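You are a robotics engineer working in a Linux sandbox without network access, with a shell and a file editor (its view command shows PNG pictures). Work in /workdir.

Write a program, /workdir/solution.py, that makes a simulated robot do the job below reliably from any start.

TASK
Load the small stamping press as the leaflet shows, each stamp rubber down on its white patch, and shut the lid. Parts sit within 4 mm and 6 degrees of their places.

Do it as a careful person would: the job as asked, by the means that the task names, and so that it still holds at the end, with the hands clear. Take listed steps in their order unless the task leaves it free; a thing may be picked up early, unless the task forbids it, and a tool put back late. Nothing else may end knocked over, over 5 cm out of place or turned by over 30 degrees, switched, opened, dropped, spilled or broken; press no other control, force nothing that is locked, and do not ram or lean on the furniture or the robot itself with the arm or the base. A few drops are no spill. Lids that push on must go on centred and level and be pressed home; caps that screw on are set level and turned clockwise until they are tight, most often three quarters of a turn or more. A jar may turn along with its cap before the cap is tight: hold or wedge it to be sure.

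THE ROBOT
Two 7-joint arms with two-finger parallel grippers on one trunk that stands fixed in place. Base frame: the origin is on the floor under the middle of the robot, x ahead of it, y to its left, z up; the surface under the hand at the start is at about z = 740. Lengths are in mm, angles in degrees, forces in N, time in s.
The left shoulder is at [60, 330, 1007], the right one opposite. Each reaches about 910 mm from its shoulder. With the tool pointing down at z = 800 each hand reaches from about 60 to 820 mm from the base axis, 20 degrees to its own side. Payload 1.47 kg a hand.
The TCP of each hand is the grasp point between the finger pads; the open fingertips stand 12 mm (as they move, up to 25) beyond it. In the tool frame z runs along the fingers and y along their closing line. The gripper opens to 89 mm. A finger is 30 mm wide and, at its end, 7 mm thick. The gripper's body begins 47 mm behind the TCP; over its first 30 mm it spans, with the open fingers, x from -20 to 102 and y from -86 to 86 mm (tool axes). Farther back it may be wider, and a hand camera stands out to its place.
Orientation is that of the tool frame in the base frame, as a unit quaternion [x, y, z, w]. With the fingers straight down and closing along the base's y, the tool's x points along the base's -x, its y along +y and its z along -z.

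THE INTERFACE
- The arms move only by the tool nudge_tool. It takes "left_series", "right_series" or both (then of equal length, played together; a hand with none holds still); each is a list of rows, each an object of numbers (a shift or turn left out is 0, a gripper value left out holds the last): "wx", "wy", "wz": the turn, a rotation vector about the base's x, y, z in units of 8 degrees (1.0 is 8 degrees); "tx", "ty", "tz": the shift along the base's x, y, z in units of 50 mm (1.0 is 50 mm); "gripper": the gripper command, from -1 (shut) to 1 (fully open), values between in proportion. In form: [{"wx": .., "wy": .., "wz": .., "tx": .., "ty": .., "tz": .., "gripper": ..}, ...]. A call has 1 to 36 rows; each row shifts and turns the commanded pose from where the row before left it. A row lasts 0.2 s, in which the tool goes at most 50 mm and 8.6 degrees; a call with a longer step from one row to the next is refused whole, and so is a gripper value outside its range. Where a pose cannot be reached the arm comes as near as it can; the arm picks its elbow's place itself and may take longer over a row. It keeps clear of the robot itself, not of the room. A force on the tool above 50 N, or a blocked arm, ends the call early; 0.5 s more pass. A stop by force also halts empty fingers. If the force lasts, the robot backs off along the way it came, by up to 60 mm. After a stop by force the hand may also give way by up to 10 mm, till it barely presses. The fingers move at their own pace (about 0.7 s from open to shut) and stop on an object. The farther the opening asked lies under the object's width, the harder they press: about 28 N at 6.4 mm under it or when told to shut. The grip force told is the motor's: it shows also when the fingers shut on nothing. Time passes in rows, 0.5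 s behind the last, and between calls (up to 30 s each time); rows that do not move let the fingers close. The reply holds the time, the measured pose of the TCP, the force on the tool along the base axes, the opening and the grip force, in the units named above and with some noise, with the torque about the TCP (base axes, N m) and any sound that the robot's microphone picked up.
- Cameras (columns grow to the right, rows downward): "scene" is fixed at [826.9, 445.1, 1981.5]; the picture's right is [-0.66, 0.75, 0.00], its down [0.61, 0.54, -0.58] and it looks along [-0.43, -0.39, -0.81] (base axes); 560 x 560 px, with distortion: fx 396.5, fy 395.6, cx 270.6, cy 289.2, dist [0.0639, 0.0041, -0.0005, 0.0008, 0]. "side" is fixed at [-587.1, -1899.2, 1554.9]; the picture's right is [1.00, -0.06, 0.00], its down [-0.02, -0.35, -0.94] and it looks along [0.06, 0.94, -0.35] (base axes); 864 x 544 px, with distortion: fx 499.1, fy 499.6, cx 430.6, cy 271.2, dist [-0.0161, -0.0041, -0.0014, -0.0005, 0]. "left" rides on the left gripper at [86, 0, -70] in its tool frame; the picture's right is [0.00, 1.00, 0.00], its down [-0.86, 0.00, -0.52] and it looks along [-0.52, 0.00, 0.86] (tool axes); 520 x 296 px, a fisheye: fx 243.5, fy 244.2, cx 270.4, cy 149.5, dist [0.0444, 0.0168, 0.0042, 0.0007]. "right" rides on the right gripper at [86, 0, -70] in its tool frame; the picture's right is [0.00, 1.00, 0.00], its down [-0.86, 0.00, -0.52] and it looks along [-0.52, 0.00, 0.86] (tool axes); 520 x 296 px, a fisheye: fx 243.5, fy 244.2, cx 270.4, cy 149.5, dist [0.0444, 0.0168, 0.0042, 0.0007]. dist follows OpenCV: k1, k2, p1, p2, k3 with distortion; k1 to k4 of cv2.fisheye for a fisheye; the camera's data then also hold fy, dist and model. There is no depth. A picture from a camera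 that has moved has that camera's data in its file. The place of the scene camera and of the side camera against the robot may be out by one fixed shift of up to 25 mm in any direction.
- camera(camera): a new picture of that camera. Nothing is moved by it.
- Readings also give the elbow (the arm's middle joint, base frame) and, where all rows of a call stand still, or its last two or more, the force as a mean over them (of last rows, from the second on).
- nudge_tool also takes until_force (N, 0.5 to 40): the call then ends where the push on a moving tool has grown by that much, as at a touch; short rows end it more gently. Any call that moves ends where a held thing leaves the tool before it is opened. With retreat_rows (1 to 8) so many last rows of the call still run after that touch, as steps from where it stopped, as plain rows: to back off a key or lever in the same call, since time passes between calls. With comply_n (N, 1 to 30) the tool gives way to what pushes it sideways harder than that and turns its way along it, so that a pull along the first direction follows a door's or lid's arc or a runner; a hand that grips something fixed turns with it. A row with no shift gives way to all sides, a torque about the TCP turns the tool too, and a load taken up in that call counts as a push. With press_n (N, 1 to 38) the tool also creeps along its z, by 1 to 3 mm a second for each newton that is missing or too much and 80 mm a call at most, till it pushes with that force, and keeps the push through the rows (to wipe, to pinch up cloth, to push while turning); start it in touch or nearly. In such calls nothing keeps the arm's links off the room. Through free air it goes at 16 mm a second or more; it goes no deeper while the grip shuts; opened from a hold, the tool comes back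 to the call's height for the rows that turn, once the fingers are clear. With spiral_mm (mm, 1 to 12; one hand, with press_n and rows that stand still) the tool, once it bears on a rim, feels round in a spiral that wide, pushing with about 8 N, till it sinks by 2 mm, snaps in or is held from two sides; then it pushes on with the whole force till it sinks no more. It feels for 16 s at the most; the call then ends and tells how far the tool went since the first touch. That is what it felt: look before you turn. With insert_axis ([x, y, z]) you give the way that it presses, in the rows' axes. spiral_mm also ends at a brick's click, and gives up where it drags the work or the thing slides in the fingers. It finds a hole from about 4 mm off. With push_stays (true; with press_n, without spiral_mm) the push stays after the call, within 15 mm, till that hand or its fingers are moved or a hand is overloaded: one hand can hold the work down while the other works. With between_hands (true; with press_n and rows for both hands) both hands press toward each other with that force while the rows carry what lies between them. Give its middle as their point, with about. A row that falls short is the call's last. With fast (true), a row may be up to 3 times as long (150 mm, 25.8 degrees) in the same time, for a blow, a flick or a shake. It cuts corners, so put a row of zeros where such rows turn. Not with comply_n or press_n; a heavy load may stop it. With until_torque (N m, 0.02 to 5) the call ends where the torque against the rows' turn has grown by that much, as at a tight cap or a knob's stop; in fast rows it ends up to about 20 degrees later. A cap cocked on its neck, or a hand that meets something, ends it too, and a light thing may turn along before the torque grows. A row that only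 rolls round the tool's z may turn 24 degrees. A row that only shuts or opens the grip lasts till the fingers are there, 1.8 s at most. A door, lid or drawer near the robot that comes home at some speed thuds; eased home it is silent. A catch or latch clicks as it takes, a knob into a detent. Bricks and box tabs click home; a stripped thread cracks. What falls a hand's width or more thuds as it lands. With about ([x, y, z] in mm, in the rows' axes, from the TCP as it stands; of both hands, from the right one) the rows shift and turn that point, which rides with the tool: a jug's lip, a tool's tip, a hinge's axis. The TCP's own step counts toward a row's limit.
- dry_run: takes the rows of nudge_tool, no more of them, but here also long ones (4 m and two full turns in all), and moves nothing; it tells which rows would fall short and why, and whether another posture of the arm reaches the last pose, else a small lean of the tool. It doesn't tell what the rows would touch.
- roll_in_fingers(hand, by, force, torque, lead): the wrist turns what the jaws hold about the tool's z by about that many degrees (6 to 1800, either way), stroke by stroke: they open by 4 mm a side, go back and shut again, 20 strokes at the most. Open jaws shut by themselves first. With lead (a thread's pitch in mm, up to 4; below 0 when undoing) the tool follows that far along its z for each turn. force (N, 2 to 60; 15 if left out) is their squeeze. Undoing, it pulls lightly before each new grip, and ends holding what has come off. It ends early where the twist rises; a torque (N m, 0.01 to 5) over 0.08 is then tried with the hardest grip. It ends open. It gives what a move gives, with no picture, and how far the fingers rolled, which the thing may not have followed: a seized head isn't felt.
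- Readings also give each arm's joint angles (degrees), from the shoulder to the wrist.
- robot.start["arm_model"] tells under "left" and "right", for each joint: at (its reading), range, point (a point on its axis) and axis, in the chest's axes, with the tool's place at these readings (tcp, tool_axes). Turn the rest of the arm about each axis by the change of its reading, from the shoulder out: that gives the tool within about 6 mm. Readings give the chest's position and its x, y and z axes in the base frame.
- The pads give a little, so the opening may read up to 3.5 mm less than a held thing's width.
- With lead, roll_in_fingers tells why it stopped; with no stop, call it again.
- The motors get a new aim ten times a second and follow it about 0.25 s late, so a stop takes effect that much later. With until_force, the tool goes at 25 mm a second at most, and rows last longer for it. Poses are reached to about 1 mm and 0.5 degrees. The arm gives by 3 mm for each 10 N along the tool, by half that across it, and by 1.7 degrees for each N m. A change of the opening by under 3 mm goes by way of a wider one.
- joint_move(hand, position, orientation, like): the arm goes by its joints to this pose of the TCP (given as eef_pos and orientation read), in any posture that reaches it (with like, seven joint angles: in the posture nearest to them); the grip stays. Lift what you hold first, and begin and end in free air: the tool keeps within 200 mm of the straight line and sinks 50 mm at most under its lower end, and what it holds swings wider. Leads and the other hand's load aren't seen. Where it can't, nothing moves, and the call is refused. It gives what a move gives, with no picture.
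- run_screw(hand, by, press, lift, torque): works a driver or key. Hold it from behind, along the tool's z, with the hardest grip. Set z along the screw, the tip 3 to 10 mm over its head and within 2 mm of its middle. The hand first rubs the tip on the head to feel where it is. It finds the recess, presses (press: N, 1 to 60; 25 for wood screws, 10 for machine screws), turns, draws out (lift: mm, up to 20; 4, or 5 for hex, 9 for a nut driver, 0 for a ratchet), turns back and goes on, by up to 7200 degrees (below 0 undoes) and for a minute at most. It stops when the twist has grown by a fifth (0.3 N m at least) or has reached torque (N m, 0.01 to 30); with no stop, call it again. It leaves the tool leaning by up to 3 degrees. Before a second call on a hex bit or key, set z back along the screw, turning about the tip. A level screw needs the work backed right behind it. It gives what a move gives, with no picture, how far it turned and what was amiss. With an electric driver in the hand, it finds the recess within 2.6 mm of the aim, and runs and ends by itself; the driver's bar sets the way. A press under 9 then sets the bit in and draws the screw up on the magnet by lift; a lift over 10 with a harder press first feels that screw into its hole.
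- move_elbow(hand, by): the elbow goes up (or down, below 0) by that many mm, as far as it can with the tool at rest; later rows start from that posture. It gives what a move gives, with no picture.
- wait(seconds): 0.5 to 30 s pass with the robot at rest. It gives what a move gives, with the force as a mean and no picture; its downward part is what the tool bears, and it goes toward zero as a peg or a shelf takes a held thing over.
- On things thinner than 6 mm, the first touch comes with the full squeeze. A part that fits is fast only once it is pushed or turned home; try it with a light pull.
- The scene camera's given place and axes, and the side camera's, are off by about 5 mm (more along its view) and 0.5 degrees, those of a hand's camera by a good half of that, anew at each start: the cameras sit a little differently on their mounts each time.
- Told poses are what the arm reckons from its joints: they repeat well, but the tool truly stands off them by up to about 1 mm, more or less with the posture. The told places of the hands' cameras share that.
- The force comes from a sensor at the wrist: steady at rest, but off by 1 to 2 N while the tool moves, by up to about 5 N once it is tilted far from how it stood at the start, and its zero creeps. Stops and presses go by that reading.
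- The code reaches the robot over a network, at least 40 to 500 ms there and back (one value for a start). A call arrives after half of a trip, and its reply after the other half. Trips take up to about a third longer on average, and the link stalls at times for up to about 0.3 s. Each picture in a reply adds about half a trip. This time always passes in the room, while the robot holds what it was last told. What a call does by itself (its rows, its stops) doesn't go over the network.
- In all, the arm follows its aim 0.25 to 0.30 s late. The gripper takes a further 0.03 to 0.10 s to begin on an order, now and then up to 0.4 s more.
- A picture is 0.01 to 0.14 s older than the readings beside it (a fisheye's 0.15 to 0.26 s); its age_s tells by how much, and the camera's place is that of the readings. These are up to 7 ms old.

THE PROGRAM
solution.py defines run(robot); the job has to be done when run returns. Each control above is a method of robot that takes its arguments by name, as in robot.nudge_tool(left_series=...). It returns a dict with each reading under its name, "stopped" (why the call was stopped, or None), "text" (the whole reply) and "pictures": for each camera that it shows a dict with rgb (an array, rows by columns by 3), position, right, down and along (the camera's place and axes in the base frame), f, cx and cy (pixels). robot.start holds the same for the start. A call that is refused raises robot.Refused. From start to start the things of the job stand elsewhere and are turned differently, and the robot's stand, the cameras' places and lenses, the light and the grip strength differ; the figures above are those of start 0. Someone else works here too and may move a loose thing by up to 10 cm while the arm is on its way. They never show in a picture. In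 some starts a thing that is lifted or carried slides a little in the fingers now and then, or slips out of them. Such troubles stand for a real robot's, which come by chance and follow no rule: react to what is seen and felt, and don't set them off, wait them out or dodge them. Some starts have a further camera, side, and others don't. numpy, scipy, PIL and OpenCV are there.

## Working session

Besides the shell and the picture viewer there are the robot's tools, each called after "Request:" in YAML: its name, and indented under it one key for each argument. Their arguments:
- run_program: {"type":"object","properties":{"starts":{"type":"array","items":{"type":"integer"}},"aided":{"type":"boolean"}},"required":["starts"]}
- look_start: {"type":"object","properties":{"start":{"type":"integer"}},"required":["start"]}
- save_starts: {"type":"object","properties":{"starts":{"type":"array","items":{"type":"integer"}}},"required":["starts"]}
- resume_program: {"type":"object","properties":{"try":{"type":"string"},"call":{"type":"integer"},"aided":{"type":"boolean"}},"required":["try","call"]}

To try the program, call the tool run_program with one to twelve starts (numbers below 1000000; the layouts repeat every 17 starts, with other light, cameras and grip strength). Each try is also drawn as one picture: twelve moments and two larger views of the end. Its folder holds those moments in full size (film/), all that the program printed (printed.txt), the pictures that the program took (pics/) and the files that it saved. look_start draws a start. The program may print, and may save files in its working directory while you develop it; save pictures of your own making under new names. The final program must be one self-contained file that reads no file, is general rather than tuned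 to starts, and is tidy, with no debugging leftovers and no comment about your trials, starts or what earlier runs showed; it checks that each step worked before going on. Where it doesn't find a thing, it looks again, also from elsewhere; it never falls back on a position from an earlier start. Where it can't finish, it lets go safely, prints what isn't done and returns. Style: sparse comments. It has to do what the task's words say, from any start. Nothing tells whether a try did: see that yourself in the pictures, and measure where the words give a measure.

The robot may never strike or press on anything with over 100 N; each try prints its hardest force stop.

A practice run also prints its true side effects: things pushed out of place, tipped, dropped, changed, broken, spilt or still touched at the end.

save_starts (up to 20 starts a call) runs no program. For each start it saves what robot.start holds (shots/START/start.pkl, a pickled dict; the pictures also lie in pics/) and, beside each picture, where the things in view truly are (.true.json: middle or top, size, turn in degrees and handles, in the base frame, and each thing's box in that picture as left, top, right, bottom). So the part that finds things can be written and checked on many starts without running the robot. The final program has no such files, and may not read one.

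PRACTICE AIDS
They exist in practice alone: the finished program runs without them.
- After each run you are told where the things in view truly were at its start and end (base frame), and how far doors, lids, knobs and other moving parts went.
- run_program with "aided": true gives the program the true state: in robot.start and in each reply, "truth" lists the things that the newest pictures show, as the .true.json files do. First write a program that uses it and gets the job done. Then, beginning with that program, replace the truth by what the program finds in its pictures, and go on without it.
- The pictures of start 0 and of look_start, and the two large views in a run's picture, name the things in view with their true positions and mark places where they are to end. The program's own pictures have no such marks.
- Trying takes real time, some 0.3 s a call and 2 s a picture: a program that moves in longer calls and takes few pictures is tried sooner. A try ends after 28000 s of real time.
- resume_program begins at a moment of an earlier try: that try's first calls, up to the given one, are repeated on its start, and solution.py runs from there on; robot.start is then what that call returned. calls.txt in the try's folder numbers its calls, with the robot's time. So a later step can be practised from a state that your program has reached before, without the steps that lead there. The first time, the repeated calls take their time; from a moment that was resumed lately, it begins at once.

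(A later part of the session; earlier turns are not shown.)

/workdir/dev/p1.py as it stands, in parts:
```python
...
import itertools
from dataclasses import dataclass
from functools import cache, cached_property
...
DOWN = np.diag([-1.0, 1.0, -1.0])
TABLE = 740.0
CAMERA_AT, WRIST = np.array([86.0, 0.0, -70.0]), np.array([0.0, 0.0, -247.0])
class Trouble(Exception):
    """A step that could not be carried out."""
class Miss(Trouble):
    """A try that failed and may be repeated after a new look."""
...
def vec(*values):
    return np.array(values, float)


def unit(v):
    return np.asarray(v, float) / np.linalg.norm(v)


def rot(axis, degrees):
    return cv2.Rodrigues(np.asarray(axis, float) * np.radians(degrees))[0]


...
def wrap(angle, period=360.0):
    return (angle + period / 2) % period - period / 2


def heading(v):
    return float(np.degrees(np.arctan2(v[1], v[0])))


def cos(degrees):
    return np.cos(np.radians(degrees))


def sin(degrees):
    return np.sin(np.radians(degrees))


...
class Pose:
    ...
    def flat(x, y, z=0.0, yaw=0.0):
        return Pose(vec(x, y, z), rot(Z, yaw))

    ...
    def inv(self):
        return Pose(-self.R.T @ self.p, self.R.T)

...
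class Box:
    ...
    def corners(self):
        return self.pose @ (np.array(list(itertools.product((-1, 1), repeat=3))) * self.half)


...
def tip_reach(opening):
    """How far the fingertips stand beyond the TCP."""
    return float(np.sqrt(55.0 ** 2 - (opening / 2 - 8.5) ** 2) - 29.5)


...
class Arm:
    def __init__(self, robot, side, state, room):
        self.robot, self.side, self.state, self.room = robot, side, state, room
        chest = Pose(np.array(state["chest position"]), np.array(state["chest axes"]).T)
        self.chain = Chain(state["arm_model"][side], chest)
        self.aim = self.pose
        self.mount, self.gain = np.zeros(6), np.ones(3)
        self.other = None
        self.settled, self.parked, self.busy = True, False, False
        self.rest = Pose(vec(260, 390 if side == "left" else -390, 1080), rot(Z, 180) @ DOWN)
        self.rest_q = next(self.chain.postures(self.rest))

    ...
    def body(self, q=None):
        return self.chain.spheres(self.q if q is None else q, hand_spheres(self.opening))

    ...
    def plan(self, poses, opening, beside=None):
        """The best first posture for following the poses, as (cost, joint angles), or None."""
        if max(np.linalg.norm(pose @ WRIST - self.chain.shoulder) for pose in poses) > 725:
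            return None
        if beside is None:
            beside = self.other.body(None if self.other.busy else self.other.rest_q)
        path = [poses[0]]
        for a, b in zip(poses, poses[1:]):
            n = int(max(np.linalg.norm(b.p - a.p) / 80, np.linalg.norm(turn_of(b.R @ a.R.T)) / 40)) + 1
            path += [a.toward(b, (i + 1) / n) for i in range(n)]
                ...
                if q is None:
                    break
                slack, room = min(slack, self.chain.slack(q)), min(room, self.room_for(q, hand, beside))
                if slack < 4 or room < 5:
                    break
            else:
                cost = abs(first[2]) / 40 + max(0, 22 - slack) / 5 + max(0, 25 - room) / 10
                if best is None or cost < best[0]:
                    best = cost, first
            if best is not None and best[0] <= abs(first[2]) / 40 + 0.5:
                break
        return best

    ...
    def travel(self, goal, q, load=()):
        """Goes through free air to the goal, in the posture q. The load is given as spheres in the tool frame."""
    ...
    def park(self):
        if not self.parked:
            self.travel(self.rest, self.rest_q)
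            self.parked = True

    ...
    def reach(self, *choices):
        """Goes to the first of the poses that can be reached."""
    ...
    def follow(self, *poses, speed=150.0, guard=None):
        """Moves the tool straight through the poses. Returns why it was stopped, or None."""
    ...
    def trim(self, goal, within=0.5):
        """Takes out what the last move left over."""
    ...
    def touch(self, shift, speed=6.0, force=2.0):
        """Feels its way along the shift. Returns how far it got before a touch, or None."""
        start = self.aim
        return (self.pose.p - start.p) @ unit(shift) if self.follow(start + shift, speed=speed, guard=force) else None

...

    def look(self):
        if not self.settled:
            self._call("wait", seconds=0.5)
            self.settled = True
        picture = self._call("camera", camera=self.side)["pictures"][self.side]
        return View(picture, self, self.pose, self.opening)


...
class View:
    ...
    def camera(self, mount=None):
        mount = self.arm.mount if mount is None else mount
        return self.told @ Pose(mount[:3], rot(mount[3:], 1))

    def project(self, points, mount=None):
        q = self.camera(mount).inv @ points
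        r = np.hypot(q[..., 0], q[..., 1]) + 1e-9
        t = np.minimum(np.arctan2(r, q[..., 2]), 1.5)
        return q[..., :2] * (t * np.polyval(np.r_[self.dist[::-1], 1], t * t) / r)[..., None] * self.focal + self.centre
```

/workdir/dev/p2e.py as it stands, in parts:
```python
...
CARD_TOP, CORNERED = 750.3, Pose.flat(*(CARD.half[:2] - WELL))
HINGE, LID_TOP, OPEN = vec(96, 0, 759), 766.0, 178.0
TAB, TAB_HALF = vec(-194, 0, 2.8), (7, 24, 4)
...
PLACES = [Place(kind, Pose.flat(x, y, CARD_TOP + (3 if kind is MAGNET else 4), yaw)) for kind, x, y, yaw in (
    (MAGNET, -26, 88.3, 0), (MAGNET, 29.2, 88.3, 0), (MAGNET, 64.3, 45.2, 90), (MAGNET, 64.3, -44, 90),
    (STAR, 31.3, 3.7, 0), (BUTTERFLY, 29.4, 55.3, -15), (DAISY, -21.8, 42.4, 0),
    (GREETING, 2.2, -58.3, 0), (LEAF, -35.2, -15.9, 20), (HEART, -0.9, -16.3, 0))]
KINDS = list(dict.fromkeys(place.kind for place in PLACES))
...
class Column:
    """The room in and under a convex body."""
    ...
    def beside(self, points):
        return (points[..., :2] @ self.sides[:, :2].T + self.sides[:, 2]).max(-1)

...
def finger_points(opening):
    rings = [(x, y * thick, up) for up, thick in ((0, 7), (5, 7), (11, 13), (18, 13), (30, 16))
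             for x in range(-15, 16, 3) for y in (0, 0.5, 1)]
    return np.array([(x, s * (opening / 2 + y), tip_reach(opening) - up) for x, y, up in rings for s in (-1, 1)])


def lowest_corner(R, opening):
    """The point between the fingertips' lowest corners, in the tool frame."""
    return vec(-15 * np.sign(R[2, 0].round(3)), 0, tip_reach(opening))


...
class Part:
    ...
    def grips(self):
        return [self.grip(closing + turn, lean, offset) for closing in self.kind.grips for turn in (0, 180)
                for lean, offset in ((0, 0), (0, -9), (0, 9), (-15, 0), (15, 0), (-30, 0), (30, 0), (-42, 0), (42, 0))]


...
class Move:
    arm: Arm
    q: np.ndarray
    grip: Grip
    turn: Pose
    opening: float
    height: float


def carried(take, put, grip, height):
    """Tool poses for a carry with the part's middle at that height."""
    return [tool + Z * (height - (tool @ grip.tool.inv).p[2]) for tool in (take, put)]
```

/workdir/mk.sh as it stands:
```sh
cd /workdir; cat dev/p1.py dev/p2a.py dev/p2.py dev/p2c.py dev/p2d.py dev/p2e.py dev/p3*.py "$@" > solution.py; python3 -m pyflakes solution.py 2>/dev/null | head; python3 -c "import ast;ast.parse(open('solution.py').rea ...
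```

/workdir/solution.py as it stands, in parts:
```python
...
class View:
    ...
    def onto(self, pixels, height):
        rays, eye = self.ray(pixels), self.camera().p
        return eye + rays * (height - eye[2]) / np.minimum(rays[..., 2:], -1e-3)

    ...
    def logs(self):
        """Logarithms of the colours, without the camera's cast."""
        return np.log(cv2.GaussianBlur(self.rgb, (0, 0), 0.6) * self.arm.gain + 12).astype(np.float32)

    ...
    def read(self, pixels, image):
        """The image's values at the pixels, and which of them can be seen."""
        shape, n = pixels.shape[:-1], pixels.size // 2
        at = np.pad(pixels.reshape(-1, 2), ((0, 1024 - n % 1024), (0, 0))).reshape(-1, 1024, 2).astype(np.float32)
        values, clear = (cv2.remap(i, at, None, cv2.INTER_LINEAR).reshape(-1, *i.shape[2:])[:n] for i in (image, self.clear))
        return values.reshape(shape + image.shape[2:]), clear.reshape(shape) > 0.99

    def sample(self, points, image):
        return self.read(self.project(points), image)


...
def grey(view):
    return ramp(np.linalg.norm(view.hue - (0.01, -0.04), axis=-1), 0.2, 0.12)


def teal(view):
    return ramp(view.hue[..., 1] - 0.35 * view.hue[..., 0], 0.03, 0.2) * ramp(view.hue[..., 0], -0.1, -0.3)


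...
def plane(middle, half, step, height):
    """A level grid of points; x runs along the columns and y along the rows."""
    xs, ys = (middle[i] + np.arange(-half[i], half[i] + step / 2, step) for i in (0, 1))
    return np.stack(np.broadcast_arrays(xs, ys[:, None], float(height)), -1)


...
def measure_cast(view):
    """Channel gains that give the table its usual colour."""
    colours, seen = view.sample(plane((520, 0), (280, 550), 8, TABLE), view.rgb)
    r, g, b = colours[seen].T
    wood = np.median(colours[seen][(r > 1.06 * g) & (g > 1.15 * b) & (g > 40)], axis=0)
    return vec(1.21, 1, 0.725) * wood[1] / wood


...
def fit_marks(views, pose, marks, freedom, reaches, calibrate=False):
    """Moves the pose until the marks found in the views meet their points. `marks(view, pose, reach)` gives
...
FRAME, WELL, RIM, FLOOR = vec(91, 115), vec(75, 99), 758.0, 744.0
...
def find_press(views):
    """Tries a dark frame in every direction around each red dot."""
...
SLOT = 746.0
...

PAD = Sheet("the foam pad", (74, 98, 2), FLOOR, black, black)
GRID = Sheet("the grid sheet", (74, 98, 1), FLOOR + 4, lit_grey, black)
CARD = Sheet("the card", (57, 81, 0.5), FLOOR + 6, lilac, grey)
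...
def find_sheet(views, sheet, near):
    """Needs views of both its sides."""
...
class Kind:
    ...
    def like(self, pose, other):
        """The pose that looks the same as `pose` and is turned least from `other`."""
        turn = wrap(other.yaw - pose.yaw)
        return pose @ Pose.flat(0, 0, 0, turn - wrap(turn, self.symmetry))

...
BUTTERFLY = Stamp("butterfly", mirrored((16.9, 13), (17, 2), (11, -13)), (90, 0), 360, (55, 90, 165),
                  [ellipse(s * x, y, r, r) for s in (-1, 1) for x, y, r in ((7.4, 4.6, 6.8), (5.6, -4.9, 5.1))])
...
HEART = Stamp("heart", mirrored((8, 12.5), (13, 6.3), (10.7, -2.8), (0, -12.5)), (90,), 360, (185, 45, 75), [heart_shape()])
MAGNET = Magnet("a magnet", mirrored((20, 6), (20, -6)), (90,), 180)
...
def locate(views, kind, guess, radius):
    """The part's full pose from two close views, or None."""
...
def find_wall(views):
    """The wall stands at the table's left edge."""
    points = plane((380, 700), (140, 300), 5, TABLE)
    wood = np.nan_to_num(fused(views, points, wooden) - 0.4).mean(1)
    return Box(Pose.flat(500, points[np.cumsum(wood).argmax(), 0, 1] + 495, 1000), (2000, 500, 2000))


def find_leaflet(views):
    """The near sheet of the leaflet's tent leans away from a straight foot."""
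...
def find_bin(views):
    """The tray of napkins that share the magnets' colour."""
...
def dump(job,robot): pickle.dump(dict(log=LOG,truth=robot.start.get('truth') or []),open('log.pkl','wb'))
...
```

```bash
cd /workdir && rm dev/old_p3.py.bak && python3 - <<'E'
s=open('/workdir/dev/p1.py').read()
s=s.replace('''as (cost, joint angles), or None."""''','''as (cost, first joint angles, last ones), or None."""''')
s=s.replace("best = cost, first\n","best = cost, first, q\n")
s=s.replace("self.settled, self.parked, self.busy = True, False, False","self.settled, self.parked, self.busy, self.loaded = True, False, False, False")
s=s.replace('''    def look(self):''','''    def let_go(self):
        """Sets down whatever is held and rises."""
        if self.loaded:
            self.touch(Z * (TABLE - self.aim.p[2]), speed=25, force=3)
            self.grip(self.opening + 8)
        self.loaded = self.busy = False
        if self.aim.p[2] < TABLE + 150:
            self.follow(self.aim + Z * 60, speed=25, guard=8)

    def look(self):''')
open('/workdir/dev/p1.py','w').write(s)
s=open('/workdir/dev/p2e.py').read()
s=s.replace("    turn: Pose\n","    goal: Pose\n")
s=s.replace("HINGE, LID_TOP, OPEN = vec(96, 0, 759), 766.0, 178.0","HINGE, LID_TOP, OPEN, RAISED = vec(96, 0, 759), 766.0, 178.0, 45.0")
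s+='''

def levelled(pose):
    """Takes a slight tilt for an error of measurement."""
    up = pose.R[:, np.abs(pose.R[2]).argmax()]
    axis = np.cross(up * np.sign(up[2]), Z)
    return pose if np.linalg.norm(axis) > sin(7) else Pose(pose.p, rot(axis, np.degrees(1)) @ pose.R)


def plain(view, points):
    """Where a level grid of 5 mm shows nothing but bare table, mat or board for 45 mm around."""
    looks = cv2.GaussianBlur(np.dstack([view.hue, 0.3 * view.logs.mean(2)]), (0, 0), 1.5)
    values, seen = view.sample(points, looks)
    disc = cv2.getStructuringElement(cv2.MORPH_ELLIPSE, (19, 19))
    even = (cv2.morphologyEx(values, cv2.MORPH_GRADIENT, disc) < 0.14).all(-1)
    return even & (cv2.erode(np.uint8(seen), disc) > 0) & (view.sample(points, grey(view))[0] < 0.5)
'''
open('/workdir/dev/p2e.py','w').write(s)
E
cat > dev/p3.py <<'E'


# ---------------------------------------------------------------- the bench and the press

def camera_pose(eye, yaw, pitch):
    """The tool pose whose camera stands at the eye and looks down, toward yaw; pitch turns it further down."""
    R = rot(Z, yaw) @ rot(Y, pitch) @ DOWN
    return Pose(np.asarray(eye, float) - R @ CAMERA_AT, R)


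def outward(arm, point, lean):
    """A turn that leans a hand over the point back toward its shoulder."""
    return rot(rot(Z, heading(point - arm.chain.shoulder)) @ Y, -lean)


def overlooks(arm, point, turn, height):
    away = heading(point - arm.chain.shoulder)
    return [camera_pose(np.r_[point[:2], RIM + height] - rot(Z, away + turn) @ X * 0.3 * height
                        - rot(Z, away) @ X * back, away + turn, 10) for back in (0, 40, 80, 120, 160)]


class Bench:
    """The two arms and what is known of the things around them."""

    def __init__(self, robot):
        state, self.room = dict(robot.start), {}
        self.left, self.right = (Arm(robot, side, state, self.room) for side in ("left", "right"))
        self.left.other, self.right.other = self.right, self.left
        self.press, self.card, self.lid_angle = None, CORNERED, OPEN
        self.overview = []

    def arms_for(self, point):
        """The free arms, the handier one first."""
        return sorted((arm for arm in (self.left, self.right) if not arm.busy),
                      key=lambda arm: np.linalg.norm(point - arm.chain.shoulder) + 150 * arm.parked)

    def survey(self):
        views = [self.left.look(), self.right.look()]
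        for view in views:
            view.arm.gain = measure_cast(view)
        self.room.update(wall=find_wall(views), leaflet=find_leaflet(views))
        self.room["holder"] = Box(Pose.flat(500, -400, 820), (400, 300, 80))
        try:
            self.left.park()
        except Trouble:
            self.right.park()
        for x, y, yaw in ((600, -170, -90), (600, -370, -90), (600, -600, 90), (580, 150, 90), (560, 400, -90)):
            arm = self.left if y > 0 else self.right
            if arm.reach(*(camera_pose((x - back, y, 1110 - y / 20), yaw, 12) for back in (0, 40, 80))):
                self.overview.append(arm.look())
        views += self.overview
        self.room.update(leaflet=find_leaflet(views), bin=find_bin(views))
        if self.room["leaflet"] is None:
            raise Trouble("the leaflet is not to be seen")
        self.set_press(find_press(views))
        self.calibrate(self.left)
        self.calibrate(self.right)
        del self.room["holder"]

    def set_press(self, pose):
        if pose is None:
            raise Trouble("the press is not to be seen")
        self.press = Pose.flat(*pose.p[:2], 0, pose.yaw)
        self.room["press"] = Box(self.press @ Pose.flat(5, 0, 745), (97, 116, 20))
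        self.room["lid"] = self.lid_boxes(self.lid_angle)[0]

    def lid_frame(self, angle):
        return self.press @ Pose(HINGE, rot(Y, angle))

    def lid_boxes(self, angle):
        """The lid's plate and its tab."""
        frame = self.lid_frame(angle)
        return Box(frame @ Pose.flat(-93, 0, 2), (94, 115, 2.5)), Box(frame @ Pose.flat(*TAB), TAB_HALF)

    def calibrate(self, arm):
        """Finds how the hand's camera sits from pictures of the press taken all round."""
        for _ in range(3):
            views = [arm.look() for turn, height in ((55, 200), (140, 270), (220, 200), (305, 270))
                     if arm.reach(*overlooks(arm, self.press.p, turn, height))]
            pose, arm.mount = find_press(views), np.zeros(6)
            if pose is not None and len(views) > 2:
                pose, share = fit_marks(views, Pose.flat(*pose.p[:2], 0, pose.yaw), press_marks,
                                        (20, 20, 0, 0, 0, 5), (12, 8, 4, 2, 2), calibrate=True)
                self.set_press(pose)
                if share > 0.8:
                    return
        raise Trouble(f"the {arm.side} camera gets no steady view of the press")

    def track_press(self, view):
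        """Updates the press's pose from one picture; tells whether it could."""
        for fresh in (False, True):
            pose = find_press([view]) if fresh else self.press
            if pose is not None:
                pose, share = fit_marks([view], Pose.flat(*pose.p[:2], 0, pose.yaw), press_marks,
                                        (10, 10, 0, 0, 0, 4), (10, 6, 3, 2) if fresh else (6, 3, 2))
                TRACE("track", view.arm, fresh, share, *self.press.gap(pose))
                if share > 0.7:
                    self.set_press(pose)
                    return True
        return False

    def look_over(self, point, turn, height):
        for arm in self.arms_for(point):
            if arm.reach(*overlooks(arm, point, turn, height)):
                return arm.look()
        return None

    def press_views(self):
        for turn, height in ((180, 220), (100, 200), (260, 240), (140, 340), (20, 300)):
            view = self.look_over(self.press.p, turn, height)
            if view is not None and self.track_press(view):
                yield view

    def see_press(self):
        for view in self.press_views():
            return view
        raise Trouble("the press is not to be seen")

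    def see_card(self):
        """Measures the card in the press by its white patches."""
        for view in self.press_views():
            for shift in ((0, 0), (8, 8), (12, 0), (0, 12), (-6, -6), (20, 20)):
                pose, share = fit_marks([view], self.press @ (self.card + vec(*shift, 0)), patch_marks,
                                        (10, 10, 0, 0, 0, 6), (10, 6, 3, 2))
                if share > 0.7:
                    self.card = self.press.inv @ pose
                    return self.card
        raise Trouble("the card's print is not to be seen in the press")


# ---------------------------------------------------------------- the sheets

class Sheets:
    def __init__(self, bench):
        self.bench, self.arm, self.room, self.standing = bench, bench.right, bench.room, {}
        self.spot([view for view in bench.overview if view.arm is self.arm], (PAD, GRID, CARD))

    def load(self, sheet):
        for attempt in range(4):
            try:
                grip, turn, lean = self.take(sheet)
                break
            except Miss as miss:
                TRACE("miss", self.arm, str(miss))
                if attempt == 3:
                    raise
        self.lay(sheet, grip, turn, lean)
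        if sheet is CARD:
            self.corner_card()
        else:
            self.seat(sheet)

    def spot(self, views, sheets):
        for sheet in sheets:
            pose = find_sheet(views, sheet, views[1].camera().p)
            if pose is not None:
                self.standing[sheet] = pose
                self.room[sheet] = Box(pose, np.add(sheet.half, 2))

    def see(self, sheet):
        """Looks at the sheet's upper edge from the front, from above and from behind."""
        for attempt in range(4):
            guess = self.standing.get(sheet) or next(iter(self.standing.values()), None)
            if guess is None:
                guess = Pose(vec(600, -250 - 90 * attempt, 820), np.c_[Z, X, Y])
            front = guess.R[:, 2] * np.sign(guess.R[1, 2])
            top, height = guess @ (X * sheet.half[0]), 190 + 25 * attempt
            views = [self.arm.look() for ahead, pitch in ((0.55, 2), (0.0, 20), (-0.45, 38))
                     if self.arm.reach(*(camera_pose(top + (front * ahead + Z) * height - X * back, heading(-front), pitch)
                                         for back in (0, 40, 80)))]
            self.standing.pop(sheet, None)
            if len(views) == 3:
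                self.spot(views, [sheet])
            if sheet in self.standing:
                if np.linalg.norm(self.standing[sheet].p - guess.p) < 25:
                    return self.standing[sheet]
                self.spot(views, list(self.standing))
        raise Trouble(f"{sheet.name} is not to be seen in its holder")

    def leaning(self, sheet, turn, angle, offset, roll=0.0):
        """The sheet with its lowest corner that far from a corner of the well, raised by the angle about its foot."""
        corner = Pose(np.r_[-WELL, sheet.rest] + offset, rot(X, roll) @ rot(Y, -angle))
        return self.bench.press @ Pose.flat(0, 0, 0, turn) @ corner @ Pose.flat(*sheet.half)

    def ladder(self, sheet, turn, lean, grip, offset):
        """Tool poses that let the sheet's upper edge down on the lower one of the opened fingers."""
        first = self.leaning(sheet, turn, lean, offset)
        up, across = first.R[:, 0], first.R[:, 2]
        above = (sheet.rest + 2 if sheet is CARD else RIM + 2 if turn else LID_TOP + 1) + 7 * cos(lean) + 8 * sin(lean)
        last = np.degrees(np.arcsin((above - sheet.rest) / (2 * sheet.half[0])))
        poses = []
        for share in np.linspace(0, 1, 6):
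            edge = self.leaning(sheet, turn, lean - 10 + share * (last - lean + 10), offset) @ (sheet.half * vec(1, 0, -1))
            poses.append(Pose(edge + up * (tip_reach(50) - 24 + 16 * share) + across * 25, (first @ grip).R))
        away = poses[-1] + unit(up * (1, 1, 0)) * 16
        return poses + [away, away + Z * 40]

    def plan(self, sheet, pose):
        options = []
        rise = max([self.room[other].corners()[:, 2].max() for other in self.standing if other is not sheet] + [790]) + 14 - SLOT
        for sense in (1, -1):
            grip = Pose(X * (sheet.half[0] + tip_reach(0) - 26), np.c_[sense * Y, -sense * Z, -X])
            take = [pose @ grip + Z * 45, pose @ grip, pose @ grip + Z * rise]
            taking = self.arm.plan(take, 24)
            for turn, lean in itertools.product((0,) if sheet is CARD else (0, 180), (50, 60, 70, 78)):
                lay = [self.leaning(sheet, turn, lean, vec(12, 5, 60), 4) @ grip, self.leaning(sheet, turn, lean, 0) @ grip]
                laying = taking and self.arm.plan(lay + self.ladder(sheet, turn, lean, grip, 0), 50)
                if laying:
                    cost = taking[0] + laying[0] + turn / 60 + (lean - 50) / 10
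                    options.append((cost, grip, take, taking[1], turn, lean, laying[1]))
        if not options:
            raise Trouble(f"{sheet.name} cannot be brought to the press")
        return min(options, key=lambda option: option[0])[1:]

    def take(self, sheet):
        """Draws the sheet out of its holder and brings it over the press."""
        arm, pose = self.arm, self.see(sheet)
        del self.room[sheet]
        grip, (above, on, out), take_q, turn, lean, lay_q = self.plan(sheet, pose)
        arm.grip(24)
        arm.travel(above, take_q)
        arm.trim(above)
        stop = arm.follow(on, speed=25, guard=3)
        if not stop:
            arm.trim(on)
            arm.grip(0)
        TRACE("pinch", arm, stop)
        if stop or arm.opening < sheet.half[2] or arm.follow(on + Z * 30, speed=25, guard=10):
            arm.grip(24)
            arm.follow(above + Z * 20, speed=25)
            raise Miss(f"the fingers got no hold of {sheet.name}")
        del self.standing[sheet]
        arm.loaded = True
        stop = arm.follow(out, speed=100)
        TRACE("out", arm, stop)
        load = [np.r_[grip.inv @ (vec(x, y, 0) * sheet.half), 10] for x in (-1, 0, 1) for y in (-1, -0.5, 0, 0.5, 1)]
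        arm.travel(self.leaning(sheet, turn, lean, vec(12, 5, 60), 4) @ grip, lay_q, load)
        self.bench.track_press(arm.look())
        TRACE("hover", arm)
        return grip, turn, lean

    def lay(self, sheet, grip, turn, lean):
        """Feels for the well's side, floor and end with the sheet's foot, then lets it down."""
        def tool(shift=0.0, roll=0.0):
            return self.leaning(sheet, turn, lean, offset + Z * shift, roll) @ grip

        arm, well = self.arm, self.bench.press.R @ rot(Z, turn)
        offset = vec(12, 5, RIM - 7 - sheet.rest)
        arm.follow(tool(20, 4), speed=60)
        arm.trim(tool(20, 4))
        stop = arm.follow(tool(0, 4), speed=8, guard=2)
        side = arm.touch(well @ -Y * 8, speed=3, force=1.5)
        TRACE("side", arm, stop, side)
        offset[1] -= 8 if side is None else side - 0.7
        stop = arm.follow(tool(), speed=8, guard=4)
        depth = arm.touch(-Z * (offset[2] + 6), speed=4)
        TRACE("floor", arm, stop, depth and depth - offset[2])
        if depth is None:
            raise Trouble(f"{sheet.name} did not come down in the well")
        offset[2] -= depth - 1.5
        arm.follow(tool(), speed=10)
        run = arm.touch(well @ -X * 14, speed=3, force=1.5)
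        offset -= (14 if run is None else run - 0.5, 0, 1)
        arm.follow(tool(), speed=10)
        arm.grip(50)
        arm.loaded = False
        stop = arm.follow(*self.ladder(sheet, turn, lean, grip, offset * (0, 1, 0)), speed=25, guard=4)
        TRACE("ladder", arm, run, stop)
        if stop:
            arm.let_go()

    def rest_finger(self, point, height):
        """Sets the shut fingertips down on a point of the press. Returns the arm and the height that it felt."""
        point = self.bench.press @ vec(*point[:2], height)
        for lean, arm, turn in itertools.product((0, 20, 35, 50), self.bench.arms_for(point), (180, 0)):
            R = outward(arm, point, lean) @ rot(Z, heading(point - arm.chain.shoulder) + turn) @ DOWN
            tool = Pose(point - R @ lowest_corner(R, 0), R)
            plan = arm.plan([tool + Z * 40, tool], 0)
            if plan and plan[0] < 3:
                arm.grip(0)
                arm.travel(tool + Z * 40, plan[1])
                if not arm.follow(tool + Z * 12, speed=20, guard=2):
                    arm.touch(-Z * 18, speed=5)
                return arm, height + arm.pose.p[2] - tool.p[2]
        raise Trouble("the well is out of reach")

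    def feel(self, point, height):
        arm, felt = self.rest_finger(point, height)
        arm.follow(arm.aim + Z * 40)
        TRACE("feel", arm, point, felt - height)
        return felt - height

    def slide(self, point, height, shift, turn=0.0):
        """Draws what lies in the well along under a fingertip."""
        arm, _ = self.rest_finger(point, height)
        start = arm.aim + -Z * 0.5
        stop = arm.follow(start, Pose(start.p + self.bench.press.R @ shift, rot(Z, turn) @ start.R), speed=5, guard=8)
        TRACE("slide", arm, shift, stop)
        arm.follow(arm.aim + Z * 40)

    def seat(self, sheet):
        top = sheet.rest + 2 * sheet.half[2]
        for _ in range(4):
            view = self.bench.see_press()
            face, seen = view.sample(self.bench.press @ plane((0, 0), WELL - 15, 4, top), sheet.face(view))
            proud = self.feel(vec(0, 0), top)
            TRACE("seat", view.arm, float(face[seen].mean()))
            if proud < -2.5:
                raise Trouble(f"{sheet.name} is not in the well")
            if proud < 2.5:
                return
            uphill = sum(side * self.feel(side[:2] * (WELL - 30), top) for side in (X, -X, Y, -Y))
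            self.slide(vec(0, 0), top, -8 * unit(uphill))
        raise Trouble(f"{sheet.name} does not lie flat in the well")

    def corner_card(self):
        for attempt in range(5):
            card = self.bench.see_card()
            distance, turn = card.gap(CORNERED)
            TRACE("card", self.arm, card.p, card.yaw)
            if distance < 1.2 + 0.4 * attempt and abs(turn) < 1 + 0.3 * attempt:
                return
            self.slide(card.p, CARD_TOP, CORNERED.p - card.p - (1, 1, 0), turn)
        raise Trouble("the card does not stay in the corner")
E
cat > dev/p3b.py <<'E'


# ---------------------------------------------------------------- the lid

class Lid:
    """A corner of each finger pinches the ends of the tab, which turns between them."""

    def __init__(self, bench):
        self.bench, self.arm, self.side, self.lean = bench, None, 1, 45

    def tool(self, angle):
        share = np.clip((120 - angle) / (120 - RAISED), 0, 1)
        lean, ahead = 45 + share * (self.lean - 45), self.bench.press.R @ X * self.side
        x, z = cos(lean) * ahead + sin(lean) * Z, sin(lean) * ahead - cos(lean) * Z
        pinch = self.bench.lid_frame(angle) @ (TAB - 2.5 * X)
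        return Pose(pinch + 11.5 * x - (tip_reach(48) - 3.5) * z, np.c_[x, np.cross(z, x), z])

    def arc(self, start, end):
        return [self.tool(angle) for angle in np.linspace(start, end, int(abs(end - start) / 5) + 2)[1:]]

    def angle_in(self, view):
        """Open, shut or None, by where the tab shows."""
        for angle in (0.0, OPEN):
            values, seen = view.sample(self.bench.lid_frame(angle) @ (TAB + plane((0, 0), (2, 18), 2, 0)), teal(view))
            TRACE("tab", view.arm, angle, float(seen.mean()), float((values * seen).mean()))
            if (values * seen).mean() > 0.4:
                return angle
        return None

    def see(self):
        for view in self.bench.press_views():
            angle = self.angle_in(view)
            if angle is not None:
                self.set(angle)
                return angle
        raise Trouble("the lid's tab is not to be seen")

    def set(self, angle):
        self.bench.lid_angle = angle
        self.bench.set_press(self.bench.press)

    def take(self, end, leans=(45,), hindrance=lambda arm, q: 0):
        """Takes hold of the tab in the way that suits a swing to that angle best."""
        start, options = self.bench.lid_angle, []
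        for arm, self.side, self.lean in itertools.product((self.bench.left, self.bench.right), (1, -1), leans):
            if self.side < 0 or self.lean > 0:
                plan = arm.plan([self.tool(start) + Z * 50, self.tool(start)] + self.arc(start, end)[::-4][::-1], 62)
                if plan:
                    options.append((plan[0] + hindrance(arm, plan[2]), plan[1], arm, self.side, self.lean))
        if not options:
            raise Trouble("the lid is out of reach")
        _, q, self.arm, self.side, self.lean = min(options, key=lambda option: option[0])
        self.arm.grip(62)
        self.arm.travel(self.tool(start) + Z * 50, q)
        self.bench.track_press(self.arm.look())
        self.arm.follow(self.tool(start) + Z * 25, speed=60)
        self.arm.trim(self.tool(start) + Z * 25)
        stop = self.arm.follow(self.tool(start), speed=10, guard=3)
        TRACE("tab", self.arm, self.side, self.lean, stop, self.arm.pose.p - self.tool(start).p)
        if np.linalg.norm(self.arm.pose.p - self.tool(start).p) > 3 or self.arm.grip(45) < 46.2:
            self.release()
            raise Miss("the fingers got no hold of the lid's tab")

    def swing(self, end):
        """Slows down near either end."""
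        start = self.bench.lid_angle
        first, last = np.clip((start, end), 6, OPEN - 6)
        stop = (self.arm.follow(*self.arc(start, first), speed=20, guard=10)
                or self.arm.follow(*self.arc(first, last), speed=60))
        if not stop:
            self.arm.follow(*self.arc(last, end), speed=6, guard=5)
        TRACE("swing", self.arm, end, stop, self.arm.pose.p - self.tool(end).p)
        self.set(end)
        if stop or self.arm.opening < 46.2:
            self.release()
            raise Miss("the lid did not follow")

    def release(self):
        self.arm.grip(62)
        self.arm.follow(self.arm.aim + Z * 60, speed=60)
        self.arm.busy = False

    def turn_to(self, end):
        for _ in range(4):
            if self.see() == end:
                return
            with suppress(Miss):
                self.take(end)
                self.swing(end)
                self.release()
        if self.see() != end:
            raise Trouble("the lid does not turn")

    @contextmanager
    def raised(self, point):
        """Holds the lid up so that the other hand can work around the point."""
        def hindrance(arm, q):
            other = arm.other
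            tools = [Pose(np.r_[point[:2], 790], outward(other, point, lean) @ rot(Z, turn) @ DOWN)
                     for lean in (0, 20) for turn in range(0, 360, 90)]
            return sum(other.plan([tool, tool + Z * 60], 89, arm.body(q) + (0, 0, 0, 30)) is None for tool in tools)

        self.turn_to(OPEN)
        self.take(RAISED, (45, 15, -25), hindrance)
        self.swing(RAISED)
        self.arm.busy = True
        try:
            yield
        finally:
            self.arm.other.let_go()
            self.arm.other.park()
            with suppress(Miss):
                self.swing(OPEN)
                self.release()
            self.turn_to(OPEN)
E
cat > dev/p3c.py <<'E'


# ---------------------------------------------------------------- the magnets and stamps

class Parts:
    def __init__(self, bench, lid):
        self.bench, self.lid = bench, lid
        self.known, self.placed, self.mistaken = [], {}, []
        for view in bench.overview:
            if view.arm is bench.left:
                self.spot(view, view.onto(view.centre, TABLE), 320)
        pointed = [part for part in self.known if part.kind in (HEART, BUTTERFLY)]
        for part in self.known:
            if pointed and part.kind is not MAGNET:
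                part.pose = part.kind.like(part.pose, max(pointed, key=lambda p: p.score).pose)
        TRACE("known", bench.left, [(p.kind.name[2:7], round(p.score, 2), *p.pose.p[:2].round().tolist()) for p in self.known])

    # what lies where

    def loose(self, kind=None):
        return [part for part in self.known if part not in self.placed.values() and kind in (None, part.kind)]

    def goal(self, place):
        return self.bench.press @ self.bench.card @ place.pose

    def in_well(self, point):
        return (np.abs(self.bench.press.inv @ point)[:2] < FRAME).all()

    def from_lid(self, points):
        return np.min([Column(box.corners()).beside(points) for box in self.bench.lid_boxes(OPEN)], 0)

    def covered(self, part, margin=2.0):
        on_lid = part.pose.p[2] > RIM + 2
        return not on_lid and self.from_lid(part.corners()).min() < margin

    def columns(self, without=None):
        """What the fingers have to keep clear of."""
        boxes = [Box(self.bench.press @ Pose.flat(*(side * (FRAME + WELL) / 2), RIM - 8), (*np.where(side, 8, FRAME), 8))
                 for side in np.r_[np.eye(2), -np.eye(2)]]
        boxes += [self.bench.room["bin"], *(self.bench.lid_boxes(OPEN) if self.bench.lid_angle == OPEN else ())]
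        return [Column(thing.corners()) for thing in boxes + self.known if thing and thing is not without]

    def spot(self, view, near, radius):
        """Notes the missing parts that the view shows."""
        near, napkins = np.r_[near[:2], TABLE + 8], self.bench.room["bin"]
        tab = self.bench.lid_boxes(self.bench.lid_angle)[1].pose.p
        decoy = view.onto(view.project(tab), near[2] + 4)
        for kind in dict.fromkeys(place.kind for place in PLACES if place not in self.placed):
            for score, pose in kind.spot(view, near, radius, 1.75)[:8]:
                if (kind is MAGNET and np.linalg.norm(pose.p - decoy) < 16) or (napkins and napkins.distance(pose.p) < 0):
                    continue
                if any(k is kind and np.linalg.norm(pose.p - p) < 12 for k, p in self.mistaken):
                    continue
                rivals = [part for part in self.known if part.pose.gap(pose)[0] < 16]
                if all(score > part.score for part in rivals):
                    self.known = [part for part in self.known if part not in rivals] + [Part(kind, pose, score)]
        for kind in KINDS:
            for part in sorted(self.loose(kind), key=lambda p: -p.score)[6 if kind is MAGNET else 2:]:
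                self.known.remove(part)

    def look_around(self, point, turn=180):
        view = self.bench.look_over(point, turn, 260)
        if view is not None:
            self.spot(view, point, 230)
            TRACE("around", view.arm, point[:2], [(p.kind.name[2:7], round(p.score, 2), *p.pose.p[:2].round().tolist()) for p in self.loose() if p.score < 1])

    def close_views(self, part, turn):
        """Two pictures from either side of the part."""
        point, options = part.pose.p, []
        for rank, arm in enumerate(self.bench.arms_for(point)):
            for lean, flip in itertools.product((0, 20, 35), (0, 180)):
                if not options or min(option[0] for option in options) > 2 * rank + lean / 20:
                    R = outward(arm, point, lean) @ rot(Z, part.pose.yaw + turn + flip) @ DOWN
                    tools = [Pose(point + R @ vec(0, side, -75), R) for side in (-45, 45)]
                    plan = arm.plan(tools, 89)
                    if plan:
                        options.append((plan[0] + 2 * rank + lean / 20, arm, plan[1], tools))
        if not options:
            return None
        _, arm, q, tools = min(options, key=lambda option: option[0])
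        arm.travel(tools[0], q)
        first = arm.look()
        arm.follow(tools[1])
        return [first, arm.look()]

    def inspect(self, part):
        """Measures the part and its neighbours from close by; forgets what is not there."""
        for turn in (0, 50, -70):
            views = self.close_views(part, turn)
            found = views and locate(views, part.kind, part.pose, 30)
            TRACE("inspect", views and views[0].arm, part.kind.name, found and (found[0].p, round(found[0].yaw), found[0].R[2], round(found[1], 2)))
            if found:
                break
        if not found or any(other.pose.gap(found[0])[0] < 6 for other in self.placed.values() if other is not part):
            self.known.remove(part)
            return False
        part.pose, part.score = levelled(found[0]), 1.0
        for other in self.loose():
            if other is not part and other.score < 1 and other.pose.gap(part.pose)[0] < 65:
                found = locate(views, other.kind, other.pose, 15)
                if found and found[0].gap(part.pose)[0] > 6:
                    other.pose, other.score = levelled(found[0]), 1.0
                elif other.score < 0.7:
                    self.known.remove(other)
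        return True

    def find(self, kind):
        """A loose part of that kind, freshly measured."""
        rounds = [self.bench.press.p] + [vec(x, y, 0) for x, y in ((620, 220), (580, 430), (420, 280), (720, 60), (430, 20))]
        spots, self.mistaken = [*rounds, "lid", vec(740, 380, 0), vec(560, -220, 0), "again", *rounds], []
        for step in range(40):
            if self.loose(kind):
                part = min(self.loose(kind), key=lambda p: (p.score < 0.65, self.covered(p, 20), not self.in_well(p.pose.p), -p.score))
                likely = part.score > 0.65
                if self.inspect(part):
                    return part
                self.mistaken.append((kind, part.pose.p))
                if likely:
                    self.look_around(part.pose.p)
            elif not spots:
                break
            elif not isinstance(spot := spots.pop(0), str):
                self.look_around(spot, 180 if step % 2 else 110)
            elif spot == "lid":
                self.uncover()
            else:
                self.mistaken = []
        raise Trouble(f"{kind.name} is not to be found")

    @cached_property
    def bare(self):
        points = plane((530, 150), (250, 350), 5, TABLE)
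        return points[np.any([plain(view, points) for view in self.bench.overview], 0)]

    def clearings(self, near):
        """Free spots of the bench, the nearest first."""
        room = [Column(box.corners()) for box in self.bench.room.values() if box] + self.columns()
        spots = self.bare[np.min([column.beside(self.bare) for column in room] + [self.from_lid(self.bare) - 10], 0) > 50]
        spots = spots[np.argsort(np.linalg.norm((spots - near)[:, :2], axis=1))]
        for _ in range(14):
            if len(spots):
                yield spots[0]
                spots = spots[np.linalg.norm(spots - spots[0], axis=1) > 70]

    # moving one part

    def plan(self, part, goals, grips=None):
        """The handiest way to bring the part to one of the goals, or None."""
        columns, options, best = self.columns(part), [], (np.inf, None)
        if part.pose.p[2] > RIM + 2:
            columns = [column for column in columns if column.top > part.pose.p[2]]
        for grip in grips or part.grips():
            fingers, take = finger_points(grip.width + 4), part.pose @ grip.tool
            spare = min([9] + [column.distance(take @ fingers) for column in columns])
            repeats = sum(4 * (abs(take.R[:, 1] @ tool.R[:, 1]) > 0.95) * (1 + (np.linalg.norm(take.p - tool.p) < 6))
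                          for tool in part.blocked)
            for goal in goals if spare > -0.5 else ():
                gap = min([9] + [column.distance(goal @ grip.tool @ fingers) for column in columns])
                if gap > 0:
                    cost = grip.cost + repeats + max(0, 5 - spare) / 2 + max(0, 3 - gap) + abs(part.pose.gap(goal)[1]) / 360
                    options.append((cost, grip, goal, grip.width + 4 + 2 * np.clip(spare - 1.5, 0, 3)))
        for cost, grip, goal, opening in sorted(options, key=lambda option: option[0]):
            if cost > best[0] - 0.3:
                break
            take, put, height = part.pose @ grip.tool, goal @ grip.tool, self.carry_height(part.pose.p, goal.p)
            for rank, arm in enumerate(self.bench.arms_for(part.pose.p)):
                plan = arm.plan([take + Z * 40, take, *carried(take, put, grip, height), put, put + Z * 45], opening)
                if plan and cost + plan[0] + rank < best[0]:
                    best = cost + plan[0] + rank, Move(arm, plan[1], grip, goal, opening, height)
        return best[1]

    def carry_height(self, start, end):
        """As low as the way allows."""
        tall = [box for box in self.bench.room.values() if box and box.corners()[:, 2].max() > LID_TOP + 6]
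        for height in (max(783, start[2] + 15), 835):
            way = np.linspace(np.r_[start[:2], height], np.r_[end[:2], height], 30)
            if all(d.min() >= min(42, d[0] - 2, d[-1] - 2) for d in (box.distance(way) for box in tall)):
                return height
        return 900

    def refit(self, view, part):
        """Follows a small shift of the part in one picture; tells whether it still shows there."""
        pose, share = fit_marks([view], part.pose, part.kind.marks, (4, 4, 0, 0, 0, 4), (5, 3, 2))
        TRACE("refit", view.arm, part.kind.name, share, *part.pose.gap(pose))
        if share > 0.45 and not part.on_side:
            part.pose = pose
        return share > 0.45

    def pick(self, part, move):
        """Returns the tool's pose in the part's frame."""
        arm, grip = move.arm, move.grip
        arm.grip(move.opening)
        arm.travel(part.pose @ grip.tool + Z * 40, move.q)
        if not self.refit(arm.look(), part):
            raise Miss(f"{part.kind.name} is no longer there")
        take = part.pose @ grip.tool
        arm.follow(take + Z * 20, speed=60)
        arm.trim(take + Z * 20)
        if arm.follow(take + Z * 9, speed=12, guard=2) or arm.touch(-Z * 14, speed=5) is not None:
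            floor = arm.pose.p[2] + 2 - take.p[2]
        else:
            floor = 0.0
        TRACE("down", arm, floor, grip.width, move.opening, grip.cost)
        if floor < 4:
            take += Z * max(floor, -1.5)
            arm.follow(take, speed=15)
            if -4.5 < arm.grip(0) - grip.width < 2.5:
                arm.loaded = True
                TRACE("held", arm)
                return take
            arm.grip(move.opening)
        part.blocked += (take,)
        arm.follow(arm.aim + Z * 45, speed=60)
        raise Miss(f"the fingers got no hold of {part.kind.name}")

    def hold_check(self, part, move, stop):
        arm = move.arm
        if stop or arm.opening < move.grip.width - 5:
            TRACE("lost", arm, stop)
            part.pose = Pose.flat(*(arm.pose @ move.grip.tool.inv).p[:2], TABLE + 8, (arm.pose @ move.grip.tool.inv).yaw)
            arm.loaded = arm.opening >= move.grip.width - 5
            arm.let_go()
            raise Miss(f"{part.kind.name} slipped from the fingers")

    def set_down(self, part, move, put, unsure):
        """Lets the part go where it touches down. Returns False, still holding it, if it touches much too early."""
        arm = move.arm
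        if arm.follow(put + Z * unsure, speed=15, guard=2) and arm.opening > move.grip.width - 5:
            return False
        arm.touch(-Z * (unsure + 5), speed=4)
        TRACE("put", arm, arm.pose.p - put.p)
        self.hold_check(part, move, None)
        part.pose, part.blocked = Pose(arm.pose.p, put.R) @ move.grip.tool.inv, ()
        arm.grip(move.grip.width + 3.5)
        arm.loaded = False
        arm.follow(arm.aim + Z * 12, speed=20)
        arm.follow(arm.aim + Z * 38, speed=100)
        return True

    def shift(self, part, move):
        arm, grip, in_press = move.arm, move.grip, self.in_well(move.goal.p)
        relative = self.bench.press.inv @ move.goal
        take, put = self.pick(part, move), move.goal @ grip.tool
        lifted, hover = carried(take, put, grip, move.height)
        self.hold_check(part, move, arm.follow(take + Z * 8, speed=20, guard=15) or arm.follow(lifted, hover, speed=120))
        free = True
        if in_press:
            free = self.bench.track_press(arm.look()) and move.goal.gap(self.bench.press @ relative)[0] < 15
            TRACE("hover", arm, free)
            put = self.bench.press @ relative @ grip.tool
        if free:
            self.hold_check(part, move, arm.follow(put + Z * 20, speed=40))
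            arm.trim(put + Z * 20)
            if self.set_down(part, move, put, 5.5 if in_press else 12):
                return
        self.hold_check(part, move, arm.follow(hover, lifted, speed=120))
        if not self.set_down(part, move, take, 6):
            arm.let_go()
        self.bench.see_press()
        raise Miss(f"the place for {part.kind.name} was not free")

    # moving parts out of awkward places

    def set_aside(self, part, near, suits=lambda moved: True):
        for spot in self.clearings(near):
            lying = rot(Z, part.pose.yaw) @ rot(X, 90 * np.sign(part.pose.R[2, 1]) * part.on_side)
            goals = [Pose(spot + Z * (6 if part.on_side else 4), rot(Z, turn) @ lying) for turn in (0, 90, -90)]
            move = self.plan(part, goals)
            if move and suits(move.goal):
                self.shift(part, move)
                return True
        return False

    def topple(self, part):
        """Tips a magnet that lies on its side so far that it falls flat when let go."""
        side = np.sign(part.pose.R[2, 1])
        for spot in self.clearings(part.pose.p):
            goals = [Pose(spot + Z * 7.5, rot(Z, yaw) @ rot(X, side * 35)) for yaw in range(0, 360, 45)]
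            move = not part.blocked and self.plan(part, goals, [part.grip(90 + 90 * side, 0, -10)])
            if move:
                self.shift(part, move)
                part.pose = Pose.flat(*part.pose.p[:2], part.pose.p[2] - 3.5, part.pose.yaw)
                return True
        return self.set_aside(part, vec(480, 250, 0))

    def uncover(self):
        """Moves away what lies under the open lid."""
        hidden = [part.pose.p for part in self.loose() if self.covered(part, 30)]
        point = np.mean(hidden or [self.bench.lid_boxes(OPEN)[1].pose.p], 0)
        with suppress(Miss), self.lid.raised(point):
            self.mistaken = []
            self.look_around(point)
            for _ in range(10):
                hidden = [part for part in self.loose() if self.covered(part, 30)]
                if not hidden:
                    break
                part = max(hidden, key=lambda p: (-len(p.blocked), p.score))
                with suppress(Miss):
                    if self.inspect(part) and self.covered(part, 30) and not self.set_aside(part, part.pose.p):
                        part.blocked += (part.pose,)

    # the places

    def sits(self, part, place):
        goal = self.goal(place)
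        distance, turn = goal.gap(part.kind.like(part.pose, goal))
        TRACE("sits", None, part.kind.name, distance, turn, part.pose.p[2] - goal.p[2])
        return distance < 2.3 and abs(turn) < 3.5 and part.pose.R[2, 2] > cos(7) and abs(part.pose.p[2] - goal.p[2]) < 4

    def check(self, view, part, place):
        if self.refit(view, part) and self.sits(part, place):
            return True
        return self.inspect(part) and self.sits(part, place)

    def fill(self, place):
        for _ in range(12):
            try:
                part = self.find(place.kind)
                goals = [self.goal(place) @ Pose.flat(0, 0, 0, turn) for turn in ((0, 180) if place.kind is MAGNET else (0,))]
                move = not (self.covered(part) or part.on_side) and self.plan(part, goals)
                if move:
                    self.shift(part, move)
                    view = move.arm.look()
                    self.bench.track_press(view)
                    if self.check(view, part, place):
                        self.placed[place] = part
                        return
                elif not self.covered(part) and (self.topple(part) if part.on_side else self.relay(part, goals)):
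                    continue
                elif self.covered(part, 30):
                    self.uncover()
                else:
                    raise Trouble(f"{place.kind.name} cannot be brought to its place")
            except Miss as miss:
                TRACE("miss", None, str(miss))
        raise Trouble(f"{place.kind.name} does not stay in its place")

    def relay(self, part, goals):
        """Puts the part where it can be gripped anew, perhaps by the other hand."""
        def suits(pose):
            known, self.known = self.known, [other for other in self.known if other is not part]
            move, self.known = self.plan(Part(part.kind, pose), goals), known
            return move is not None

        return self.set_aside(part, vec(460, (part.pose.p[1] + goals[0].p[1]) / 2, 0), suits)

    def load(self):
        for _ in range(3):
            for place in PLACES:
                if place not in self.placed:
                    self.fill(place)
            view = self.bench.see_press()
            for place, part in list(self.placed.items()):
                if not self.check(view, part, place):
                    del self.placed[place]
            if len(self.placed) == len(PLACES):
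                return
        raise Trouble("the parts do not stay in their places")


def run(robot):
    bench = Bench(robot)
    lid, steps = Lid(bench), ["foam pad", "grid sheet", "card", "magnets and stamps", "shutting the lid"]
    TRACE("start", bench)
    try:
        bench.survey()
        sheets = Sheets(bench)
        for sheet in (PAD, GRID, CARD):
            sheets.load(sheet)
            steps.pop(0)
        Parts(bench, lid).load()
        steps.pop(0)
        lid.turn_to(0.0)
        print("The press is loaded and shut.")
    except (Trouble, robot.Refused) as trouble:
        print(f"Not done: {', '.join(steps)} ({trouble}).")
    for arm in (bench.left, bench.right):
        with suppress(Trouble, robot.Refused):
            arm.let_go()
E
sed -i 's/^from dataclasses import dataclass/from contextlib import contextmanager, suppress\nfrom dataclasses import dataclass/' dev/p1.py
cat > dev/x3.py <<'E'


import pickle, traceback
LOG=[]; WATCH=['']; B=[None]; SEEN={}
_look=Arm.look
def look(self):
    v=_look(self); b=B[0]
    LOG.append(dict(tag=traceback.extract_stack(limit=3)[1].name,t=self.state['t'],side=self.side,pic=self.state['pictures'][self.side],tool=(v.tool.p,v.tool.R),opening=v.opening,truth=self.state.get('truth'),extra=(self.mount.copy(),self.gain.copy()),press=b.press and (b.press.p,b.press.R),card=(b.card.p,b.card.R)))
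    return v
Arm.look=look
_call=Arm._call
def call(self,control,**a):
    try: r=_call(self,control,**a)
    except self.robot.Refused as e:
        print('REFUSED',control,str(e)[:150]); raise
    for w in ('heard','leant'):
        for l in r['text'].split('\n'):
            if w in l and 'click' not in l: print(f"{self.state['t']:.0f} NOTE",control,l[:100])
    if r['stopped'] and 'until_force' not in a: print(f"{self.state['t']:.0f} STOP",control,r['stopped'][:120])
    return r
Arm._call=call
np.set_printoptions(suppress=True,precision=1,linewidth=200)
def fmt(x):
    if isinstance(x,(float,np.floating)): return f'{x:.2f}' if abs(x)<1 else f'{x:.1f}'
    if isinstance(x,str): return x[:50]
    if isinstance(x,tuple): return ' '.join(fmt(y) for y in x)
    return str(x)
def TRACE(tag,arm,*a):
    if tag=='start': B[0]=arm; return
    st=B[0].left.state; out=''
    if arm: out=f" {arm.side[0]} o{arm.opening}"
    if tag in ('pinch','out','hover','side','floor','ladder','card','slide','held','put','lost','sits','swing') and st.get('truth'):
        pr=[t for t in st['truth'] if 'stamping press' in t['name']]
        P=Pose.flat(*pr[0]['centre'][:2],0,pr[0]['yaw'])@Pose.flat(-3.5,0) if pr else B[0].press
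        for t in st['truth']:
            if 'size' not in t: continue
            key=(t['name'],tuple(t['centre']))
            if key not in SEEN and len(SEEN) and 'board' not in t['name']:
                if tag in('held','hover','out','pinch','put') and arm and 'press' not in t['name']: out+=f" |{t['name'][:6]} hand{arm.pose.inv@vec(*t['centre'])} y{wrap(t['yaw']-arm.pose.yaw,180):.0f} t{t['tilt']}"
                else: out+=f" |{t['name'][:6]} {P.inv@vec(*t['centre'])} y{wrap(t['yaw']-P.yaw):.0f} t{t['tilt']}"
        for t in st['truth']: SEEN[(t['name'],tuple(t['centre']))]=1
    print(f"{st['t']:.0f} {tag}",*[fmt(x) for x in a],out)
_run=run
def run(robot):
    try: _run(robot)
    finally:
        pickle.dump(dict(log=LOG,truth=robot.start.get('truth') or []),open('log.pkl','wb'))
        b=B[0]; print('END',b.left.state['t'],b.press and (b.press.p,round(b.press.yaw,1)))
E
sh mk.sh dev/x3.py; wc -l solution.py
```

```text
1941 solution.py
```

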